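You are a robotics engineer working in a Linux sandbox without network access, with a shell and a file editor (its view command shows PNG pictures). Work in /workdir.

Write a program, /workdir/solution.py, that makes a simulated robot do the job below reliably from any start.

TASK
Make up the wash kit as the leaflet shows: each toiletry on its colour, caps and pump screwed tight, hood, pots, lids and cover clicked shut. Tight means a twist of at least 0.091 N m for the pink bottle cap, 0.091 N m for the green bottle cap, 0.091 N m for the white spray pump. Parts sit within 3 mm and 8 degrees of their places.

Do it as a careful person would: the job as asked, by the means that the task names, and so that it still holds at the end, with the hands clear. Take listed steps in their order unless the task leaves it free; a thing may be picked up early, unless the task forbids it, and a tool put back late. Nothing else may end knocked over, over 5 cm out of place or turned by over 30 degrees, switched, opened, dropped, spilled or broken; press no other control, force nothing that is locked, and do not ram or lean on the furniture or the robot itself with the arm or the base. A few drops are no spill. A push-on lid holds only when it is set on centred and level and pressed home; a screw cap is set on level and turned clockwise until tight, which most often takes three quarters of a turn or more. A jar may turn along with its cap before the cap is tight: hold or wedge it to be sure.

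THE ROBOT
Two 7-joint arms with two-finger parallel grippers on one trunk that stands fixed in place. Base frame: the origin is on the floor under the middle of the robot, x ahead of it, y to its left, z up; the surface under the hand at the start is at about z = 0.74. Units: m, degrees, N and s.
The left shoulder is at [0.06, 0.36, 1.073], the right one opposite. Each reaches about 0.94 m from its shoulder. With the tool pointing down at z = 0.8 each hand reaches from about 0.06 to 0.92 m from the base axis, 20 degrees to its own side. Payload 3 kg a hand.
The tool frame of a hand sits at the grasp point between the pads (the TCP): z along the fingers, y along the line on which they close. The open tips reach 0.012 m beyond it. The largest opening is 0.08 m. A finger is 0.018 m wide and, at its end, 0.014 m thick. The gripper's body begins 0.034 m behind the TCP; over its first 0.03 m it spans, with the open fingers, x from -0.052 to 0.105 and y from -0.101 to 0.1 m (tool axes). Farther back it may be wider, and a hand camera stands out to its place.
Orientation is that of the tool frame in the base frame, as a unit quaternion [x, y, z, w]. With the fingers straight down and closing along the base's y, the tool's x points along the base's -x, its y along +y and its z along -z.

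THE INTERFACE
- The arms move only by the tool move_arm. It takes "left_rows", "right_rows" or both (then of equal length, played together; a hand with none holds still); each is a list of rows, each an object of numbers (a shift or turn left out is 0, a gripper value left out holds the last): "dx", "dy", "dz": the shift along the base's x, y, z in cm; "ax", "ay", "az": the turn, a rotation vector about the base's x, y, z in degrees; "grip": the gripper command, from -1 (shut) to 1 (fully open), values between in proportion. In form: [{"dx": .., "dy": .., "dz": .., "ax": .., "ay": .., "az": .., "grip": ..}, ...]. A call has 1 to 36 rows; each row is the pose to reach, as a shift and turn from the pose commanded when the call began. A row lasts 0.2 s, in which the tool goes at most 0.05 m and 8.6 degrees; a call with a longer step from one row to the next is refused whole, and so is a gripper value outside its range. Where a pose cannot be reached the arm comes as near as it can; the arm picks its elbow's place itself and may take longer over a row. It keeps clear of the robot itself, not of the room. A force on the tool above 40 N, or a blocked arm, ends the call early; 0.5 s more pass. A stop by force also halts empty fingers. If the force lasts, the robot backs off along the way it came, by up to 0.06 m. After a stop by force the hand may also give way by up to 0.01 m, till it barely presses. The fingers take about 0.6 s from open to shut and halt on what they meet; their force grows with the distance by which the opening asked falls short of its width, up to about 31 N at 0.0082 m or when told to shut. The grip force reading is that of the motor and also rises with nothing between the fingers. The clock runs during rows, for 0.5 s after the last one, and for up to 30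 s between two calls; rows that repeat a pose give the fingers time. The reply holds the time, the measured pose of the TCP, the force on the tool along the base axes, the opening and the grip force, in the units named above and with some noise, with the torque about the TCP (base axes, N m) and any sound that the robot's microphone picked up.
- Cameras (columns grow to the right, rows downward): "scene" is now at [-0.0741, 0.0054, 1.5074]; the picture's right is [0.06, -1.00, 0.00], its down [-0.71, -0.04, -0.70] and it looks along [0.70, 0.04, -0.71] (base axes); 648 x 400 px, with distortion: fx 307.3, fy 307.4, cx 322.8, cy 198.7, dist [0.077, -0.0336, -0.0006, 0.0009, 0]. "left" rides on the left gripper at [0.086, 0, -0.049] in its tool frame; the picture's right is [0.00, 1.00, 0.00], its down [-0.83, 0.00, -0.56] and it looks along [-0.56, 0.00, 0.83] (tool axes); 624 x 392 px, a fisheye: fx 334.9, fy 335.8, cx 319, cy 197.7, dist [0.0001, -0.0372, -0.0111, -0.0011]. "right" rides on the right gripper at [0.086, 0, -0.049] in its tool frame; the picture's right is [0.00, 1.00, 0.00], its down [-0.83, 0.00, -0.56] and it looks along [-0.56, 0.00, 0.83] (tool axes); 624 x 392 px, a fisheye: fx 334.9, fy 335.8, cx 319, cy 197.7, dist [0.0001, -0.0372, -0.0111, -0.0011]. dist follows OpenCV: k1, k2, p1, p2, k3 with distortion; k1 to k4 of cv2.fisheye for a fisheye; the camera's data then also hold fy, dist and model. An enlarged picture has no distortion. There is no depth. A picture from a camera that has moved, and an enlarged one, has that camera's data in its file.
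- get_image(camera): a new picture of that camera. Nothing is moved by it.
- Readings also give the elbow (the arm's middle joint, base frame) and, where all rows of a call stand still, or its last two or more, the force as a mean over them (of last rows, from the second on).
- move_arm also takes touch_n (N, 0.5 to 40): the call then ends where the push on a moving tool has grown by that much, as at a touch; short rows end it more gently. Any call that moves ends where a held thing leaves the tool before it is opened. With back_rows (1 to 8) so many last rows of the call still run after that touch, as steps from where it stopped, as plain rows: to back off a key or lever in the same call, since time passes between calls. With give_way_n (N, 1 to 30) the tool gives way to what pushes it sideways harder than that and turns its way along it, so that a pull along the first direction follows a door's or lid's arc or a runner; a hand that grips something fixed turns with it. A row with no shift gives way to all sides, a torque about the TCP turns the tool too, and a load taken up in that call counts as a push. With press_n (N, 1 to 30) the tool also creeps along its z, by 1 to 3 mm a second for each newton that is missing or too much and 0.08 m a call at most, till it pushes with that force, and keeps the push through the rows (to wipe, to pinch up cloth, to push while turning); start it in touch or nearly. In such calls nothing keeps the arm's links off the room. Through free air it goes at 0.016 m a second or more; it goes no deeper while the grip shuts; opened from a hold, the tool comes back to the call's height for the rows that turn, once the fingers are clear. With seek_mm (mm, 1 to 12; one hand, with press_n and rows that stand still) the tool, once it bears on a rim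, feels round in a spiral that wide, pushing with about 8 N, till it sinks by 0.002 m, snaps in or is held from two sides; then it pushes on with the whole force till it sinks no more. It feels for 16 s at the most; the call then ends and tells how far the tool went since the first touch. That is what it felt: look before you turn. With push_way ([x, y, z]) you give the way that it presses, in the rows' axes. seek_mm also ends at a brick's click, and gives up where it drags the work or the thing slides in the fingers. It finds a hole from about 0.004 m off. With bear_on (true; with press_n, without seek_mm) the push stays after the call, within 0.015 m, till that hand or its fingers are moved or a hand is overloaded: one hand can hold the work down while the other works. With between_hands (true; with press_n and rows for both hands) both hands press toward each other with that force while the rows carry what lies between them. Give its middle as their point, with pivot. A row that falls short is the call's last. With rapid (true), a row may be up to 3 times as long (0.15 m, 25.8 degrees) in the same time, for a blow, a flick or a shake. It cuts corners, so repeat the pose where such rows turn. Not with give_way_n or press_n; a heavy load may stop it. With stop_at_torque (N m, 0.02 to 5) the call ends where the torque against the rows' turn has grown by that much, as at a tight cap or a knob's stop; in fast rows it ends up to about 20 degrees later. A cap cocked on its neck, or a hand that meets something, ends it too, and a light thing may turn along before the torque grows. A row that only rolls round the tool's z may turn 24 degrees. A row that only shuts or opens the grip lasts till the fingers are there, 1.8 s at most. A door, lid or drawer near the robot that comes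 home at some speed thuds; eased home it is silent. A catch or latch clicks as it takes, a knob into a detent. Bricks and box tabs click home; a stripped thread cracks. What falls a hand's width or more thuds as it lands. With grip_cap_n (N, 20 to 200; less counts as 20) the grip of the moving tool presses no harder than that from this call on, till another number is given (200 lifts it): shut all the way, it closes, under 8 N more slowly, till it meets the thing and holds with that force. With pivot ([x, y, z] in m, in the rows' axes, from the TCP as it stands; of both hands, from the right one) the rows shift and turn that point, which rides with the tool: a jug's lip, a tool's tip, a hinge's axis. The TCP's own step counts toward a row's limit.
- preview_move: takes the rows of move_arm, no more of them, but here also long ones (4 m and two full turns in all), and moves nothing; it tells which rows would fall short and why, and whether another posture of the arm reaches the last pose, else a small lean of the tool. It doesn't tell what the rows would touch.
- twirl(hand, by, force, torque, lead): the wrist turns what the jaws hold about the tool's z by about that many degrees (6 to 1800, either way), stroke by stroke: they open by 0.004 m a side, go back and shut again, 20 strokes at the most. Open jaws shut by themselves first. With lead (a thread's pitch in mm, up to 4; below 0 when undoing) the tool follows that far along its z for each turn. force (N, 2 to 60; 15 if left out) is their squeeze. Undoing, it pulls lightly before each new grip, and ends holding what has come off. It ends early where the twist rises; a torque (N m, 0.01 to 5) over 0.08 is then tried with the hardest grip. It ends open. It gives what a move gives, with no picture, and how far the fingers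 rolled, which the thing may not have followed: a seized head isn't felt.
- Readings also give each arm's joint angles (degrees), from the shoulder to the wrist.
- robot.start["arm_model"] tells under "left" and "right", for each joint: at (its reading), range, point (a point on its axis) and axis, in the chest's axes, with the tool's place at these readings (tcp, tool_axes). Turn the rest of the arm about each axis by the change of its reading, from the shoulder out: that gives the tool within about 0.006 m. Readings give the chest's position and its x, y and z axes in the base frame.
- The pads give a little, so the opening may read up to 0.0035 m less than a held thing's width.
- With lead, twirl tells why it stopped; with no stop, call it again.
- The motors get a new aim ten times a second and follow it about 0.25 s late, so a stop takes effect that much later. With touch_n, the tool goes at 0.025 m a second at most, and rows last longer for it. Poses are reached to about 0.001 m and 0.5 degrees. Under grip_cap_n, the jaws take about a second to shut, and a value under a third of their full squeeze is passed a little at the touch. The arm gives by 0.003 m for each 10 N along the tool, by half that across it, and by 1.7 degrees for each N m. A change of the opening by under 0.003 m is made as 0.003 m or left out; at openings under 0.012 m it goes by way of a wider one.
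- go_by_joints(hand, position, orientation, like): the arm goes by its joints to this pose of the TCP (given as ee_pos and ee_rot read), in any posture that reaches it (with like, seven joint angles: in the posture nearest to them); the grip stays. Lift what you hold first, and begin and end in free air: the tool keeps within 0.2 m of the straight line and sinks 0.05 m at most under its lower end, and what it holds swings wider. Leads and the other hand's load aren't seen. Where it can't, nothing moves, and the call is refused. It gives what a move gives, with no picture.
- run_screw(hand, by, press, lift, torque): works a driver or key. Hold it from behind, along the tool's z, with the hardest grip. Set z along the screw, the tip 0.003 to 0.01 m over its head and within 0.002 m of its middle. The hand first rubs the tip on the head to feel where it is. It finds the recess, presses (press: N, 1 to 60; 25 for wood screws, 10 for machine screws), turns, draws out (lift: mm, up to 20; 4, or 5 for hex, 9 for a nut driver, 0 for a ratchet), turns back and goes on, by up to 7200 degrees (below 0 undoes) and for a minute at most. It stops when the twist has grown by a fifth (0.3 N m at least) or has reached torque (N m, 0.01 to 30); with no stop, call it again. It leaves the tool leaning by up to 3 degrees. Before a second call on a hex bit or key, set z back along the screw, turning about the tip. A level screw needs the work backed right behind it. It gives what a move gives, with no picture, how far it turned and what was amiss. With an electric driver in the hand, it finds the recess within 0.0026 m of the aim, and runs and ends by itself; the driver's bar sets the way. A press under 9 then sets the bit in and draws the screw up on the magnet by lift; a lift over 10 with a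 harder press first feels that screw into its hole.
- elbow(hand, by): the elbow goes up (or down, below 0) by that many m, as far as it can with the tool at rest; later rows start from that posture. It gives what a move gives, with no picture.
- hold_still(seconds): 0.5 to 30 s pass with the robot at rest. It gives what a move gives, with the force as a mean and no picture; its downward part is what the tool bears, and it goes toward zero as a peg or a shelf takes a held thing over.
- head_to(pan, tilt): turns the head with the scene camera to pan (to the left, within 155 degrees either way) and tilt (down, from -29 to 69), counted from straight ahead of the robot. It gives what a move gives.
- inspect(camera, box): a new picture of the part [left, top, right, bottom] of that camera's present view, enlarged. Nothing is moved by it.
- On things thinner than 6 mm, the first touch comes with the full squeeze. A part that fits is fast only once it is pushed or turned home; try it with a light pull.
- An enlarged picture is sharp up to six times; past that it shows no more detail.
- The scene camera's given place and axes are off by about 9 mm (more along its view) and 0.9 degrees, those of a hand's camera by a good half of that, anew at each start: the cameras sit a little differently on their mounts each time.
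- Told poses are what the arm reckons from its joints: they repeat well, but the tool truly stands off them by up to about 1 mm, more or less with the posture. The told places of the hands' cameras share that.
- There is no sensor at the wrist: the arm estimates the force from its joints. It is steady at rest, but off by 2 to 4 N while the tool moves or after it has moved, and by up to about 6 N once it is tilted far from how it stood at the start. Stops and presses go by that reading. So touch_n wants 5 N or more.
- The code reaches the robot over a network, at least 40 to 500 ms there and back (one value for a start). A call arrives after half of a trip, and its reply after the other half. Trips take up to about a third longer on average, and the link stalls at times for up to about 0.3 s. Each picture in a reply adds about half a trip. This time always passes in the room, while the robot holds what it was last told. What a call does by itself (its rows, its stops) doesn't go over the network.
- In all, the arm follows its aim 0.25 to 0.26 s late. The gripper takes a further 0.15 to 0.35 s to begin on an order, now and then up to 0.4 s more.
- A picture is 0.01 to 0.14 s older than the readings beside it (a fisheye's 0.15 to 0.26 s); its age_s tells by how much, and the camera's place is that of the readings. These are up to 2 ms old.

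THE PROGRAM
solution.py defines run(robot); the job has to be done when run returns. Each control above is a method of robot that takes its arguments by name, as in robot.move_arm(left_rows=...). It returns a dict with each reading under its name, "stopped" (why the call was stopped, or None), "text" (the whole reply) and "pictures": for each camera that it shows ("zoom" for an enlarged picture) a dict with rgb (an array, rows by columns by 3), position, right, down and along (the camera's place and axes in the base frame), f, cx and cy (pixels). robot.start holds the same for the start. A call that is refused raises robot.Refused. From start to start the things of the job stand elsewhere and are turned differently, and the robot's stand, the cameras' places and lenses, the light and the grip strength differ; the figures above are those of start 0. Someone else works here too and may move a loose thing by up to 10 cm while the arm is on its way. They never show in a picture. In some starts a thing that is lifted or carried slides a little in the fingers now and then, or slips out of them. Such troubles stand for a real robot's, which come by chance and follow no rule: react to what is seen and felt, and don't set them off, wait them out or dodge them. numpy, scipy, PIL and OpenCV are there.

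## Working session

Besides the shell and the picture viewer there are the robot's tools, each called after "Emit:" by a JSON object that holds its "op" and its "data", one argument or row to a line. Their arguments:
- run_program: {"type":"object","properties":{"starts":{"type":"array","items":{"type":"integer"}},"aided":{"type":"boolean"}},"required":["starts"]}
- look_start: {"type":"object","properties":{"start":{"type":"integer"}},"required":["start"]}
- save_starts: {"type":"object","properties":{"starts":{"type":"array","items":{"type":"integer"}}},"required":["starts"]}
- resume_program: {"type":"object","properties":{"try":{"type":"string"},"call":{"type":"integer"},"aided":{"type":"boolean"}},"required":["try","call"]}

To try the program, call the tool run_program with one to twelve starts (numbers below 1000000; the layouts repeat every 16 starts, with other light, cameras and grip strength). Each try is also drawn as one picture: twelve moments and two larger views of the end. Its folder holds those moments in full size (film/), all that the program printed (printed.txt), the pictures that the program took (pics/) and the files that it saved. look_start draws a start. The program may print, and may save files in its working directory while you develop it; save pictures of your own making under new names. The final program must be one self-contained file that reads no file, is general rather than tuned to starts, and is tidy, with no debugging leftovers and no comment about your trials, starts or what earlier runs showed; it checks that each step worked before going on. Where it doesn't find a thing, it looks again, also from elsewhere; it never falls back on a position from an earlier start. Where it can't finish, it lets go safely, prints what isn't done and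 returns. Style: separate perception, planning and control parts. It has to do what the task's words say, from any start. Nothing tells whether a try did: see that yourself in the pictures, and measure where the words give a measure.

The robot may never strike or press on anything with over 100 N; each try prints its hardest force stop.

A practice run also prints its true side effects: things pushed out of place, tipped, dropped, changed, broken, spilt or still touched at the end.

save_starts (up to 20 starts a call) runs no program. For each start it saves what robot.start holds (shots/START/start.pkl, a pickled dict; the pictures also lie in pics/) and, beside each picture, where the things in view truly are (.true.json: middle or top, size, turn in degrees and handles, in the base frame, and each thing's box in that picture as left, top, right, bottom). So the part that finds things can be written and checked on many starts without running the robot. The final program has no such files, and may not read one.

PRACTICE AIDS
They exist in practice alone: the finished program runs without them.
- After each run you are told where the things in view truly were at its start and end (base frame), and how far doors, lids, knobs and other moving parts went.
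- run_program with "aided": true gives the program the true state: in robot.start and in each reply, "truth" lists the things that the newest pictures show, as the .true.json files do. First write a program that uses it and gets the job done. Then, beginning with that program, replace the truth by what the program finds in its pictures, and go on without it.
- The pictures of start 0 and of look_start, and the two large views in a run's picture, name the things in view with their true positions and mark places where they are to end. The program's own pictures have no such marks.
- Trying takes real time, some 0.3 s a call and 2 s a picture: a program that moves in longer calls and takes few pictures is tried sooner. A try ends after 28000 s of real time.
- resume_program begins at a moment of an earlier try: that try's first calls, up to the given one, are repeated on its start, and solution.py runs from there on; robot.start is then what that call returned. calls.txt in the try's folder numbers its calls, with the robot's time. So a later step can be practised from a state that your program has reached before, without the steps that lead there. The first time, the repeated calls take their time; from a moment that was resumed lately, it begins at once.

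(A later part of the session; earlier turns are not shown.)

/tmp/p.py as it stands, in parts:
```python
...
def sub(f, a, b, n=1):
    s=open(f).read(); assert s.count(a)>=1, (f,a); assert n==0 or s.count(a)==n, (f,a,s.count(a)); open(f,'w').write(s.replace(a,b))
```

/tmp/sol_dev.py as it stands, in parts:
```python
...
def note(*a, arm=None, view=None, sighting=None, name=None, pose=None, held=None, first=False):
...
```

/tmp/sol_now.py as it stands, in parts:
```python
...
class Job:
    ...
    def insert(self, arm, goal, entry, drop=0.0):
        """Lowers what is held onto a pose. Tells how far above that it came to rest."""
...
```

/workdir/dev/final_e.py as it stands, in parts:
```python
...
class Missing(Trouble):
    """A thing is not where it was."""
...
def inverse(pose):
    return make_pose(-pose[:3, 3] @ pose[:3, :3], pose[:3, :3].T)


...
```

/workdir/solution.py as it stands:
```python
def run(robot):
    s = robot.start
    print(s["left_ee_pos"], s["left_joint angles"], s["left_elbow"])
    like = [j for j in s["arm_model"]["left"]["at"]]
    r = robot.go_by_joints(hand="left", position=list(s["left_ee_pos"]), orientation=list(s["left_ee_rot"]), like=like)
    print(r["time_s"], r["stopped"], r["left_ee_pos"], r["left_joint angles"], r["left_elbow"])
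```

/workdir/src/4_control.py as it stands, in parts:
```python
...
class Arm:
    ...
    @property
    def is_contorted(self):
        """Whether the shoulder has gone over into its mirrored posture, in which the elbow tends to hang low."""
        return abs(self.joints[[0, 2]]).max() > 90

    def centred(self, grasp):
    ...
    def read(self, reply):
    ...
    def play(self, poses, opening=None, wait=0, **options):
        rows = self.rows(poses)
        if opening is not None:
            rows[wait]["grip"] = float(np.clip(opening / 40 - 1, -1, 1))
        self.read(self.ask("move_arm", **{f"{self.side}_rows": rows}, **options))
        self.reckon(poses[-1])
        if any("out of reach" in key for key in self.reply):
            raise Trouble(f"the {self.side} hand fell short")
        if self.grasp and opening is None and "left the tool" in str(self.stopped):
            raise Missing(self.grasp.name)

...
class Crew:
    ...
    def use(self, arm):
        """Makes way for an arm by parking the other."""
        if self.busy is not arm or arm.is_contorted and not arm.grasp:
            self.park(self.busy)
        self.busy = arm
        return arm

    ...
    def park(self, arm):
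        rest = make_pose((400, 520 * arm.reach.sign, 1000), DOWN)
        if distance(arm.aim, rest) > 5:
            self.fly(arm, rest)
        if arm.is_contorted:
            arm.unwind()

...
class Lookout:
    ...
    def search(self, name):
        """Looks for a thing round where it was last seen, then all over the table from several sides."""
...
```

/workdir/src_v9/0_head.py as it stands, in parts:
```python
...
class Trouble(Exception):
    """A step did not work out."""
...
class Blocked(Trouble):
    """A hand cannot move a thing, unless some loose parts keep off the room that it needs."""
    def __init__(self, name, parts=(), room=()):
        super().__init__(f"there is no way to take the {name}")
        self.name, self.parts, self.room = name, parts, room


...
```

```bash
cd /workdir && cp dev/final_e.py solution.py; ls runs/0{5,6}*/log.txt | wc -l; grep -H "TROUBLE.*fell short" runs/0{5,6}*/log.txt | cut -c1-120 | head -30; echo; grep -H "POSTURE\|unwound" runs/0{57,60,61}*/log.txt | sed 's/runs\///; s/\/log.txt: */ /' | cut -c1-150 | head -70
```

```text
47
runs/057_start120/log.txt:#403 TROUBLE the right hand fell short | w41.4 f[-0.9 0.7 3.5] 
runs/057_start120/log.txt:#417 TROUBLE the right hand fell short | w41.4 f[-0.3 1.1 2.5] 

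057_start112 POSTURE #76 left [18.0 68.0 30.0 58.0 -32.0 61.0 -12.0] elbow [353.1 224.2 1124.2]
057_start112 POSTURE #81 left [1.0 54.0 36.0 96.0 -42.0 44.0 -33.0] elbow [353.1 305.1 1206.1]
057_start112 POSTURE #86 left [-5.0 59.0 10.0 68.0 -11.0 53.0 69.0] elbow [373.0 372.2 1164.1]
057_start112 POSTURE #91 left [-7.0 53.0 9.0 84.0 -11.0 43.0 68.0] elbow [361.0 386.1 1197.1]
057_start112 POSTURE #100 left [-10.0 66.0 26.0 62.0 -45.0 56.0 -91.0] elbow [380.0 380.0 1134.8]
057_start112 POSTURE #106 left [14.0 57.0 28.0 74.0 -40.0 67.0 -37.0] elbow [347.1 248.0 1182.1]
057_start112 POSTURE #109 left [17.0 60.0 26.0 70.0 -41.0 71.0 -36.0] elbow [346.0 235.0 1169.0]
057_start112 POSTURE #110 left [17.0 60.0 26.0 71.0 -41.0 71.0 -36.0] elbow [346.1 235.1 1170.0]
057_start112 POSTURE #111 left [15.0 62.0 27.0 72.0 -40.0 64.0 -37.0] elbow [352.8 241.8 1158.1]
057_start112 POSTURE #113 left [13.0 38.0 22.0 96.0 -18.0 50.0 43.0] elbow [303.0 273.0 1272.9]
057_start112 POSTURE #131 left [1.0 58.0 2.0 74.0 -2.0 48.0 66.0] elbow [372.0 350.1 1169.0]
057_start112 POSTURE #134 left [16.0 45.0 16.0 95.0 -17.0 42.0 40.0] elbow [323.7 264.1 1239.0]
057_start112 POSTURE #159 left [3.0 62.0 -2.0 67.0 2.0 52.0 64.0] elbow [376.8 344.9 1150.8]
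057_start112 POSTURE #161 left [7.0 27.0 14.0 83.0 -2.0 82.0 20.0] elbow [272.0 315.0 1317.0]
057_start112 POSTURE #170 left [5.0 58.0 -2.0 72.0 3.0 50.0 64.0] elbow [370.8 337.0 1168.8]
057_start112 POSTURE #174 left [25.0 49.0 10.0 86.0 -11.0 46.0 39.0] elbow [319.0 223.9 1219.1]
057_start112 POSTURE #275 right [13.0 60.0 30.0 68.0 -30.0 60.0 15.0] elbow [351.0 -248.1 1169.0]
057_start112 POSTURE #276 right [13.0 60.0 30.0 69.0 -30.0 59.0 16.0] elbow [351.0 -250.1 1172.0]
057_start112 POSTURE #413 right [10.0 62.0 37.0 67.0 -37.0 62.0 -149.0] elbow [358.1 -256.9 1160.2]
057_start112 POSTURE #416 right [35.0 56.0 -3.0 69.0 3.0 55.0 72.0] elbow [314.8 -188.0 1183.0]
057_start112 POSTURE #421 right [11.0 62.0 34.0 66.0 -35.0 61.0 -150.0] elbow [355.9 -254.1 1160.9]
057_start112 POSTURE #424 right [36.0 56.0 -5.0 68.0 5.0 55.0 70.0] elbow [313.0 -183.9 1179.9]
057_start112 POSTURE #429 right [12.0 62.0 33.0 67.0 -33.0 60.0 -151.0] elbow [355.0 -251.9 1163.0]
057_start112 POSTURE #432 right [31.0 56.0 2.0 68.0 -2.0 55.0 24.0] elbow [322.1 -197.1 1179.0]
057_start112 POSTURE #570 right [37.0 60.0 6.0 64.0 -6.0 46.0 3.0] elbow [306.9 -165.1 1160.0]
057_start112 POSTURE #579 right [53.0 45.0 -19.0 101.0 -12.0 16.0 52.0] elbow [250.0 -153.1 1240.0]
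057_start112 POSTURE #645 left [-29.0 62.0 45.0 88.0 -38.0 67.0 -143.0] elbow [356.0 460.1 1168.9]
057_start112 POSTURE #647 left [13.0 41.0 20.0 116.0 -93.0 83.0 -26.0] elbow [312.0 270.9 1260.0]
057_start112 POSTURE #785 right [22.0 64.0 -0.0 62.0 0.0 32.0 0.0] elbow [358.3 -241.0 1136.0]
057_start112 POSTURE #794 right [20.0 40.0 12.0 107.0 -52.0 22.0 -105.0] elbow [301.9 -254.0 1264.9]
057_start113 POSTURE #92 left [-9.0 61.0 20.0 67.0 -22.0 55.0 -79.0] elbow [375.0 379.1 1155.8]
057_start113 POSTURE #97 left [-12.0 54.0 20.0 86.0 -23.0 44.0 -76.0] elbow [360.0 394.0 1198.0]
057_start113 POSTURE #106 left [-8.0 68.0 22.0 54.0 -24.0 61.0 -80.0] elbow [383.0 370.8 1118.0]
057_start113 POSTURE #112 left [9.0 52.0 26.0 86.0 -28.0 48.0 -45.0] elbow [344.1 277.2 1211.0]
057_start113 POSTURE #136 left [-10.0 59.0 18.0 73.0 -20.0 51.0 -80.0] elbow [370.9 386.0 1168.0]
057_start113 POSTURE #140 left [24.0 44.0 6.0 95.0 -6.0 41.0 33.0] elbow [310.0 238.1 1244.0]
057_start113 POSTURE #162 left [-6.0 63.0 17.0 66.0 -19.0 53.0 -80.0] elbow [378.2 372.0 1144.9]
057_start113 POSTURE #164 left [10.0 28.0 11.0 82.0 -1.0 82.0 21.0] elbow [274.0 306.2 1314.0]
057_start113 POSTURE #171 left [-10.0 62.0 21.0 67.0 -22.0 55.0 -80.0] elbow [374.8 387.1 1156.0]
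057_start113 POSTURE #177 left [26.0 49.0 9.0 86.0 -9.0 46.0 38.0] elbow [317.1 221.1 1220.1]
057_start113 POSTURE #203 left [14.0 58.0 12.0 69.0 -10.0 39.0 -6.0] elbow [358.1 266.0 1169.0]
057_start113 POSTURE #207 left [14.0 38.0 12.0 101.0 -12.0 27.0 3.0] elbow [305.9 281.0 1272.2]
057_start113 POSTURE #255 left [28.0 58.0 8.0 65.0 -8.0 58.0 6.0] elbow [330.8 204.9 1169.1]
057_start113 POSTURE #256 left [28.0 58.0 8.0 66.0 -8.0 57.0 6.0] elbow [330.9 205.1 1170.0]
057_start113 POSTURE #277 right [12.0 61.0 33.0 67.0 -34.0 61.0 18.0] elbow [353.9 -251.1 1165.2]
057_start113 POSTURE #282 right [3.0 36.0 34.0 96.0 -24.0 55.0 46.0] elbow [298.0 -300.0 1288.0]
057_start113 POSTURE #411 right [11.0 62.0 36.0 66.0 -37.0 62.0 -150.0] elbow [357.0 -255.0 1160.1]
057_start113 POSTURE #414 right [16.0 59.0 27.0 68.0 -27.0 59.0 -93.0] elbow [347.9 -240.0 1170.9]
057_start113 POSTURE #415 right [16.0 60.0 27.0 67.0 -27.0 59.0 -93.0] elbow [347.9 -238.9 1169.1]
057_start113 POSTURE #416 right [17.0 59.0 25.0 67.0 -26.0 59.0 -85.0] elbow [346.1 -236.0 1171.0]
057_start113 POSTURE #417 right [17.0 59.0 25.0 67.0 -26.0 58.0 -85.0] elbow [346.0 -236.1 1169.9]
057_start113 POSTURE #418 right [35.0 56.0 -3.0 67.0 3.0 56.0 70.0] elbow [315.1 -186.0 1179.0]
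057_start113 POSTURE #423 right [12.0 62.0 34.0 66.0 -34.0 61.0 -150.0] elbow [355.0 -251.0 1161.9]
057_start113 POSTURE #426 right [37.0 56.0 -6.0 68.0 6.0 55.0 70.0] elbow [312.1 -180.9 1180.1]
057_start113 POSTURE #431 right [13.0 62.0 33.0 66.0 -33.0 61.0 -151.0] elbow [353.9 -249.0 1161.9]
057_start113 POSTURE #434 right [38.0 56.0 -7.0 68.0 7.0 55.0 69.0] elbow [310.9 -179.9 1179.1]
057_start113 POSTURE #439 right [13.0 61.0 32.0 67.0 -32.0 60.0 -151.0] elbow [353.0 -248.0 1162.9]
057_start113 POSTURE #448 right [31.0 30.0 2.0 97.0 -2.0 53.0 33.0] elbow [258.0 -239.0 1303.1]
057_start113 POSTURE #573 right [26.0 61.0 29.0 75.0 -33.0 52.0 -116.0] elbow [321.9 -185.9 1162.8]
057_start113 POSTURE #577 right [7.0 49.0 29.0 92.0 -30.0 47.0 -131.0] elbow [339.9 -286.0 1224.9]
057_start113 POSTURE #591 right [25.0 64.0 27.0 64.0 -29.0 58.0 -112.0] elbow [332.9 -193.9 1143.1]
057_start113 POSTURE #597 right [14.0 53.0 28.0 82.0 -28.0 51.0 -115.0] elbow [340.0 -252.2 1203.0]
057_start113 POSTURE #671 right [36.0 61.0 13.0 59.0 -14.0 51.0 6.0] elbow [302.9 -157.1 1155.0]
057_start113 POSTURE #680 right [35.0 40.0 -6.0 107.0 -80.0 14.0 -73.0] elbow [282.1 -212.9 1262.0]
057_start113 POSTURE #747 right [21.0 60.0 2.0 63.0 -2.0 47.0 1.0] elbow [354.0 -244.0 1157.0]
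057_start113 POSTURE #756 right [13.0 41.0 20.0 106.0 -46.0 29.0 -113.0] elbow [313.0 -270.9 1260.1]
057_start114 POSTURE #90 left [-5.0 69.0 20.0 52.0 -21.0 62.0 -82.0] elbow [384.0 359.9 1113.9]
057_start114 POSTURE #96 left [12.0 51.0 23.0 87.0 -24.0 47.0 -47.0] elbow [339.9 269.1 1214.1]
057_start114 POSTURE #120 left [-7.0 59.0 16.0 72.0 -18.0 51.0 -82.0] elbow [373.0 376.0 1166.0]
057_start114 POSTURE #124 left [28.0 44.0 2.0 95.0 -2.0 41.0 30.0] elbow [305.0 228.9 1245.1]
```

```bash
cd /workdir && cat > /tmp/po.py <<'E'
import glob,re,numpy as np
for f in sorted(glob.glob('runs/057_*/log.txt')+glob.glob('runs/06[01]_*/log.txt')):
    L=open(f).read().split('\n'); out=[]
    for k,l in enumerate(L):
        m=re.search(r'POSTURE #(\d+) (\w+) \[(.*?)\] elbow \[(.*?)\]',l)
        if m:
            j=np.array(m[3].split(),float); e=np.array(m[4].split(),float)
            if abs(j[[0,2]]).max()>65 or j[1]<0 or e[2]<1100:
                prev=[x for x in L[max(0,k-12):k] if x.startswith('#')][-1:]
                out.append('  #%s %s %s z%.0f <- %s'%(m[1],m[2][0],j[:3].astype(int),e[2],prev[0][:40] if prev else ''))
        if 'unwound' in l: out.append('  '+l[:30])
    if out: print(f.split('/')[1],len(out)); print('\n'.join(out[:7]))
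E
python3 /tmp/po.py | head -90
```

```text
060_start134 5
  #350 r [-41  72  69] z1140 <- #349   in hand pump 0.83 [0.3 0.2 0.4] [
  #735 l [ 92  71 -50] z1125 <- #734   in hand tube 0.57 [-0.3 1.0 0.4] 
  #740 l [ 118   30 -143] z1379 <- #738   lowered [-0.2 0.1 -3.5] [0.2 -0.2
  #741 l [  3 -28 -29] z1386 <- #738   lowered [-0.2 0.1 -3.5] [0.2 -0.2
  #741   unwound left [2.8 -27.8
060_start139 3
  #336 l [ 88  70 -66] z1150 <- #335   in hand green bottle 0.78 [-0.7 0
  #337 l [ 91  88 -74] z1059 <- #335   in hand green bottle 0.78 [-0.7 0
  #339 l [ 87  82 -70] z1088 <- #338   SLID 0.88 [1.9 0.8 -1.5] [2.6 -5.
060_start141 3
  #359 r [-94  14  89] z1380 <- #358     seated 0.00 (696.0 -52.7 758.2 
  #362 r [  7 -29 -33] z1382 <- #360     seated 0.13 (695.2 -50.9 763.5 
  #362   unwound right [7.2 -29.
060_start151 3
  #148 l [-145   47  120] z1321 <- #145   took long divider error [0.1 -0.1
  #149 l [ -6 -26 -20] z1391 <- #145   took long divider error [0.1 -0.1
  #149   unwound left [-5.7 -26.
061_start154 1
  #114 l [-9 74 38] z1098 <- #113   plan long divider left 2.17 take 
061_start155 3
  #783 l [ 118   31 -142] z1378 <- #782   CHECK purple pot [-0.1 0.0] 0.00
  #784 l [ -5 -26 -21] z1390 <- #782   CHECK purple pot [-0.1 0.0] 0.00
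  #784   unwound left [-4.8 -26.
061_start156 3
  #363 r [-96  21 118] z1382 <- #362   identified pink cap (549.6 -139.3
  #366 r [  2 -28 -28] z1387 <- #364   identified hood (550.5 -212.4 739
  #366   unwound right [2.3 -27.
061_start158 1
  #812 r [ 17  72 -17] z1094 <- #811   plan soap lid right 14.52 take [-
```

```bash
cd /workdir && grep -H "carried tube\|in hand tube\|TROUBLE the tube" runs/0{57,60,61}*/log.txt | sed 's/runs\///; s/\/log.txt: */ /' | awk '{k=$1; if(k!=last){printf "\n%s ",k; last=k} if($3=="carried") printf "c%s ",$5; else if ($3=="in") printf "h%s ",$6; else printf "MISS "}'; echo; grep -h "took" runs/061_start15[45]/log.txt | sed 's/error.*| / /' | awk '{$1="";print}' | cut -c1-40 | sort -u | awk '{printf "%s; ", $0}' | sed 's/f\[[^;]*//g'; echo; sed -n 1102,1150p solution.py; sed -n 1464,1571p solution.py
```

```text
057_start112 h0.81 MISS h0.51 MISS h0.41 c0.64 h0.82 c0.79 
057_start113 h0.82 MISS h0.79 c0.79 
057_start114 h0.82 MISS h0.83 c0.83 
057_start115 h0.86 MISS h0.00 c0.00 h0.87 c0.88 
057_start116 h0.81 MISS h0.80 c0.83 
057_start117 h0.91 MISS h0.75 c0.77 
057_start118 h0.88 MISS h0.84 c0.87 
057_start119 h0.85 MISS h0.83 c0.81 
057_start120 h0.88 MISS h0.79 c0.79 
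057_start121 h0.88 MISS h0.73 c0.80 
057_start122 h0.81 MISS h0.82 c0.77 
057_start123 h0.82 MISS h0.83 c0.82 
060_start134 h0.85 c0.05 MISS h1.00 c1.00 h0.57 c0.64 h0.70 c0.77 
060_start136 h0.81 c0.80 
060_start139 h0.83 c0.85 
060_start146 h0.81 c0.86 
060_start147 h0.89 c0.89 
060_start148 h0.77 c0.78 
060_start149 h0.78 c0.79 
060_start150 h0.83 c0.81 
060_start151 h0.81 c0.80 
060_start152 h0.87 c0.86 
060_start153 h0.85 c0.85 
061_start154 h0.82 c0.41 
061_start155 h0.86 c0.87 
061_start156 h0.82 c0.80 
061_start157 h0.90 c0.09 MISS h0.94 c0.89 
061_start158 h0.86 c0.86 
061_start159 h0.88 c0.88 
061_start160 h0.85 c0.82 
061_start161 h0.79 c0.77 
061_start162 h0.91 c0.86 
061_start163 h0.75 c0.77 
061_start164 h0.78 c0.79 
061_start165 h0.84 c0.84 
 took blue bottle w18.8 ;  took blue bottle w19.2 ;  took blue bottle w19.2 ;  took case w2.7 ;  took case w2.8 ;  took cover w13.9 ;  took cover w59.8 ;  took cover w59.8 ;  took first nozzle w18.5 ;  took first nozzle w18.6 ;  took first short divider w3.0 ;  took first short divider w3.0 ;  took first short divider w3.2 ;  took green bottle w19.2 ;  took green bottle w19.2 ;  took green cap w26.2 ;  took green cap w26.2 ;  took green cap w26.2 ;  took green cap w26.6 ;  took hood w22.4 ;  took hood w22.6 ;  took hood w23.1 ;  took hood w23.1 ;  took long divider w3.0 ;  took long divider w3.2 ;  took orange pot w40.9 ;  took orange pot w40.9 ;  took pink bottle w18.6 ;  took pink bottle w19.2 ;  took pink bottle w19.2 ;  took pink cap w26.2 ;  took pink cap w26.2 ;  took pink cap w26.2 ;  took pink cap w26.6 ;  took pot lid w42.0 ;  took pot lid w42.4 ;  took pump w26.2 ;  took pump w26.2 ;  took pump w26.2 ;  took pump w26.2 ;  took purple pot w41.0 ;  took purple pot w41.3 ;  took purple pot w42.3 ;  took purple pot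 w42.4 ;  took purple pot w43.0 ;  took purple pot w43.1 ;  took second nozzle w18.6 ;  took second nozzle w18.9 ;  took second short divider w3.0 ;  took second short divider w3.2 ;  took second short divider w3.4 ;  took second short divider w3.4 ;  took second short divider w3.5 ;  took second short divider w3.5 ;  took soap holder w39.7 ;  took soap holder w39.9 ;  took soap lid w44.6 ;  took soap lid w45.5 ;  took soap w31.7 ;  took soap w31.8 ;  took tube w0.0 ;  took tube w0.0 ; 
class Hold:
    """A way to take a thing. spots: where the fingertips come down to, in its own frame; turns: headings
    of the hand in that frame; drop: how far above its seat it has to be let go for the fingers to fit;
    grope: how much deeper the fingers go, so that they surely bear on what is round a thing that stands out little."""
    width: float
    spots: tuple
    turns: tuple = (0,)
    pitches: tuple = (0,)
    drop: float = 0.0
    play: float = 14.0
    squeeze: float = 5.5
    release: float = 7.0
    risk: float = 0.0
    grope: float = 0.0


ANY_TURN = tuple(range(0, 360, 15))
LEANS = (0, 15, -15, 25, -25, 35, -35, 45, -45)
WALL_HOLDS = [Hold(3, ((0, -53.5, 16), (-54, -53.5, 16), (54, -53.5, 16)), (0, 180), (0, 15, -15), play=16),
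              Hold(3, ((-80.5, -27, 16), (80.5, -27, 16), (-80.5, 27, 16), (80.5, 27, 16)), (90, 270), (0, 15, -15), play=16)]
RACK_HOLDS = [Hold(4, ((0, 0, 8),), (0, 180), (0, 15, -15))]
HOLDS = {
    **{SHAPES[f"{colour} bottle"]: [Hold(20, ((0, 0, 63.5),), ANY_TURN, (0, 15, -15, 25, -25))] for colour in ("pink", "green", "blue")},
    **{SHAPES[f"{colour} cap"]: [Hold(27.4, ((0, 0, 6),), squeeze=10)] for colour in ("pink", "green")},
    SHAPES["hood"]: [Hold(23.6, ((0, 0, 7),))],
    SHAPES["orange pot"]: [Hold(43, ((0, 0, 15),), pitches=LEANS, drop=6, squeeze=4)],
    SHAPES["purple pot"]: [Hold(43, ((0, 0, 9),), pitches=LEANS, squeeze=4)],
    SHAPES["pot lid"]: [Hold(43.4, ((0, 0, 2.5),), pitches=LEANS)],
    NOZZLE: [Hold(20, ((0, 0, 7),)), Hold(20, ((0, 0, 6.5),), pitches=LEANS[1:7], risk=5)],
    PUMP: [Hold(27.4, ((0, 0, 56),), squeeze=10)],
    HOLDER: [Hold(40.6, ((0, 0, 10),), pitches=LEANS, drop=11)],
    SOAP: [Hold(32.8, ((0, 0, 12.5),), pitches=LEANS, drop=6.5)]
    + [Hold(32.8, ((-side * back, 0, z),), pitches=(side * lean,), drop=19 - z)
       for side in (1, -1) for lean, back, z in ((15, 16, 9), (25, 16, 7), (35, 14, 7))],
    SOAP_LID: [Hold(45.5, ((-side * back, 0, 7.3),), pitches=(side * 15, side * 22), drop=5, squeeze=3, release=0, risk=1.5 * (back - 19))
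               for side in (1, -1) for back in (19, 20.5, 22, 23.5, 25)],
    TUBE: [Hold(2.5, ((0, 0, 83),), (0, 180), (0, 15, -15), play=20)],
    COVER: [Hold(14.5, ((0, 0, 100.5),), play=20, squeeze=10), Hold(58, ((0, 0, 100.5),), (90,), LEANS[1:], squeeze=10)],
    LONG_DIVIDER: [Hold(4, ((0, 0, 8), (14, 0, 8), (-14, 0, 8)), pitches=(0, 15, -15))],
    SHORT_DIVIDER: [Hold(4, ((-15, 0, 8), (15, 0, 8), (-30, 0, 8), (30, 0, 8)), pitches=(0, 15, -15))],
}
TABLE_HOLDS = {  # what may stand far off can also be taken across its corners
    SOAP: [Hold(32.8, ((0, 0, 8),), pitches=LEANS)],
    SOAP_LID: [Hold(46.2, ((0, 0, 6),), pitches=LEANS), Hold(57, ((0, 0, 6),), (45,), LEANS, risk=3)],
    COVER: HOLDS[COVER] + [Hold(59, ((0, 0, 100.5),), (77, 90, 103), LEANS + (55, -55), squeeze=10, risk=3)],
}
APPROACH = (0, 12, 25, 40, 60, 85)
PAD_SPOTS = ((0, 3), (0, 8), (5, 8), (-5, 8))  # x and z in the tool's frame
GROPE = 2.5
class World:
    """Where the things are, and which sits on which."""

    def __init__(self):
        self.poses, self.bases, self.scenery = {}, {}, np.zeros((0, 3))

    def is_packed(self, name):
        return name in FITTINGS and self.bases.get(name) == FITTINGS[name].base

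    def has_fallen(self, name):
        return self.bases.get(name) == FALLEN

    def is_lying(self, name):
        return self.has_fallen(name) and tilt_of(self.poses[name]) > (25 if SHAPES[name] in DIVIDERS else 12)

    def loose(self):
        """The parts that stand on the table by themselves."""
        return [name for name in FITTINGS if not self.bases.get(name)]

    def free_standing(self):
        """The things that can be moved by themselves; a board shows by a part on it."""
        return ["case", *self.loose(), *(part for board in BOARDS for part in self.riders(board)[-1:])]

    def foot(self, name):
        """The lowest part of the stack that a part belongs to."""
        return self.foot(self.bases[name]) if self.bases.get(name) in FITTINGS else name

    def riders(self, name):
        return [rider for part, base in self.bases.items() if base == name for rider in (part, *self.riders(part))]

    def stack(self, name):
        return [self.foot(name), *self.riders(self.foot(name))]

    def put(self, name, pose):
        """Moves a thing, with all that is fixed to it or sits on it. The soap does not turn its holder with it."""
        if name == "soap" and self.is_packed(name):
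            pose = upright(*pose[:3, 3], yaw_of(self.poses[name]))
        change = pose @ inverse(self.poses.setdefault(name, pose))
        for part in self.stack(name):
            self.poses[part] = righted(change @ self.poses[part])

    def height(self, name):
        """How far above the table a thing stands."""
        if self.is_packed(name):
            return self.height(self.bases[name]) + FITTINGS[name].seat[2, 3]
        return BOARDS[self.bases[name]][name][2, 3] if self.bases.get(name) in BOARDS else 0.0

    def standing(self, name, table):
        pose = self.poses[name]
        return upright(*pose[:2, 3], table + self.height(name), yaw_of(pose))

    def seat(self, name):
        """Where a part belongs, as its base stands now."""
        base = FITTINGS[name].base
        yaw = yaw_of(self.poses[base if SHAPES[base].period else "case"])
        if base != "case" and SHAPES[base].period:
            yaw = yaw_of(self.poses["case"]) + wrap(yaw - yaw_of(self.poses["case"]), SHAPES[base].period)
        return upright(*self.poses[base][:3, 3], yaw) @ FITTINGS[name].seat

    def aim(self, name):
        """Where a part is let down. The soap lid has to pass its cell's rim too, so it goes halfway to that cell's middle."""
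        seat = self.seat(name)
        if name != "soap lid":
            return seat
        cell = self.seat("soap holder")
        return upright(*(seat + cell)[:2, 3] / 2, seat[2, 3], yaw_of(seat + cell))

    def is_seat(self, name, pose):
        """Whether a part that is seen in a pose is in its place, if not yet fastened."""
        fitting, shape = FITTINGS[name], SHAPES[name]
        if tilt_of(pose) > 12 or fitting.base != "case" and not self.is_packed(fitting.base):
            return False
        error = inverse(self.seat(name)) @ pose
        if shape in DIVIDERS:
            return abs(apply(error, np.outer(shape.box[0, :2], (1, 0, 0)))[:, 1:]).max() < 2.8
        askew = wrap(yaw_of(error), shape.period) if shape.period and shape is not TUBE else 0
        return np.linalg.norm(error[:2, 3]) < 6 and abs(askew) < 12 and error[2, 3] < fitting.rest + 6

    def is_askew_on_seat(self, name):
        middle = upright(*SHAPES[name].middle)
        return tilt_of(self.poses[name]) < 45 and distance(self.poses[name] @ middle, self.seat(name) @ middle) < 22

    def place_of(self, name, pose, table):
        """The pose and base that go with a part that is seen after a fall."""
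        fitting, shape = FITTINGS[name], SHAPES[name]
        if self.is_seat(name, pose):
            return (righted(pose) if fitting.base == "case" and not fitting.rest else self.seat(name)), fitting.base
        if tilt_of(pose) < 6 and pose[2, 3] - table < 2.5:
            return righted(pose, shape.middle[2]) @ upright(yaw=180 * (shape is TUBE and yaw_of(pose) > 0)), None
        return levelled(shape, pose), FALLEN

    def gap_to_case(self, name):
        return floor_gap(footprint(SHAPES[name], self.poses[name]), footprint(CASE, self.poses["case"]))

    def is_taken(self, name, pose):
        """Whether most of a part, in a pose, would lie within another one, along the cover's rim or behind the leaflet's foot."""
        points = apply(pose, SHAPES[name].points)
        x, y, _ = points.mean(axis=0)
        return self.scenery[abs(self.scenery[:, 1] - y) < 15, 0].min(initial=np.inf) < x or any(
            np.median(box_gaps(apply(inverse(self.poses[other]), points), SHAPES[other].box)) < (8 if other == "cover" else 2)
            for other in FITTINGS if other in self.poses and other != name)

    def cloud(self, *without):
        return np.vstack([self.scenery] + [apply(pose, SHAPES[name].points) for name, pose in self.poses.items() if name not in without])

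    def footprints(self, *without):
        return {name: footprint(SHAPES[name], pose) for name, pose in self.poses.items() if name not in without}
```

```bash
cd /workdir && cp -r src src_v10 && python3 - <<'E'
import sys; sys.path.insert(0,'dev')
from p import sub
f='src/4_control.py'
sub(f,'''    def is_contorted(self):
        """Whether the shoulder has gone over into its mirrored posture, in which the elbow tends to hang low."""
        return abs(self.joints[[0, 2]]).max() > 90
''','''    def contortion(self):
        """How far the shoulder has gone over towards its mirrored posture, in which the elbow tends to hang low."""
        return abs(self.joints[[0, 2]]).max()
''')
sub(f,"if self.busy is not arm or arm.is_contorted and not arm.grasp:","if self.busy is not arm or arm.contortion > 75 and not arm.grasp:")
sub(f,'''        if arm.is_contorted:
''','''        note("  parked", arm.side, arm.joints)
        if arm.contortion > 45:
''')
sub(f,'''            raise Trouble(f"the {self.side} hand fell short")''','''            raise Blocked(self.grasp.name) if self.grasp else Trouble(f"the {self.side} hand fell short")''')
sub('src/0_head.py','there is no way to take the {name}','there is no way to move the {name}')
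E
grep -n "is_contorted" -r src dev/*.py | grep -v final_; sed -n '/def watch_hold/,/^STROKE/p' src/4_control.py
```

```text
    def watch_hold(self, arm):
        """Looks at what the hand holds: how it sits when it has just been taken, and later whether it has slid."""
        grasp, shape = arm.grasp, SHAPES[arm.grasp.name]
        corners = apply(arm.pose @ grasp.taken, shape.corners)
        view = arm.look(surroundings(np.vstack([corners, corners - (0, 0, SLIDE / 2)]), 10))
        tool = view.told @ inverse(arm.camera.told_mount)
        fingers, pads = apply(tool, finger_points(max(arm.width, 12))), upright(*apply(tool, (0, 0, TIP / 2)), heading_of(tool))
        if grasp.first_look is None:
            clutter = np.vstack([fingers, self.world.cloud(grasp.name, "cover")])
            sighting = fit_shape([view], shape, tool @ grasp.taken, GRIPPED, 3, clutter, pads)
            note("  in hand", grasp.name, sighting.support, apply(inverse(tool) @ sighting.pose, shape.middle) - apply(grasp.taken, shape.middle), turn_between(tool @ grasp.taken, sighting.pose), view=view, sighting=sighting)
            if sighting.support > SURE:
                grasp.taken = grasp.pose = inverse(tool) @ sighting.pose
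                arm.centres.append(apply(grasp.taken, shape.middle)[1])
            grasp.first_look = inverse(tool) @ fit_shape([view], shape, tool @ grasp.taken, SLIDING, 2, fingers, pads).pose
            note(arm=arm, held=grasp.name, first=True)
            return
        first = tool @ grasp.first_look
        still = fit_shape([view], shape, first, STILL, 0.5, fingers, pads).support
        if still > 0.7:
            grasp.pose = grasp.taken
        best, least = max(0.45, still + 0.15), 7 if shape in DIVIDERS else 1.5
        note(arm=arm, held=grasp.name)
        note("  carried", grasp.name, still, view=view)
        for sunk in np.arange(0, SLIDE, 4) if best < 1 else ():
            slid = fit_shape([view], shape, raised(first, -sunk), SLIDING, 4 if sunk else 7, fingers, pads)
            shift = apply(slid.pose, shape.middle) - apply(first, shape.middle)
            if slid.support > best and np.linalg.norm(shift) > least and shift[2] < 1.5:
                note("  SLID", slid.support, shift, turn_between(first, slid.pose), view=view, sighting=slid)
                best, grasp.pose = slid.support, inverse(tool) @ slid.pose @ inverse(grasp.first_look) @ grasp.taken


STROKE, SCREW_TWIST, THREAD, TURN_PER_MM, ASKEW = 240, 0.2, 5.5, 130, 3.0
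```

```bash
cd /workdir && python3 - <<'E'
import sys; sys.path.insert(0,'dev')
from p import sub
f='src/4_control.py'
sub(f,'''        """Looks at what the hand holds: how it sits when it has just been taken, and later whether it has slid."""''',
'''        """Looks at what the hand holds: how it sits when it has just been taken, and later whether it has slid.
        What is too thin to be felt between the fingers has to be seen there."""''')
sub(f,'''        best, least = max(0.45, still + 0.15), 7 if shape in DIVIDERS else 1.5
''','''        best, least, seen = max(0.45, still + 0.15), 7 if shape in DIVIDERS else 1.5, still > 0.25
''')
sub(f,'''                best, grasp.pose = slid.support, inverse(tool) @ slid.pose @ inverse(grasp.first_look) @ grasp.taken
''','''                best, seen, grasp.pose = slid.support, True, inverse(tool) @ slid.pose @ inverse(grasp.first_look) @ grasp.taken
        if not seen and arm.width < 1:
            raise Missing(grasp.name)
''')
E
./mk.sh 99 "" && python3 -m py_compile solution.py && timeout 500 dev/dry2.sh 0 4 | tail -12
```

```text
0 ok 45s moved [] []
2 ok 43s moved [] []
1 ok 44s moved ['blue bottle'] []
Setback: there is no way to move the cover.
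3 ok 45s moved ['cover'] ['TROUBLE there is no way to move the cover']
```

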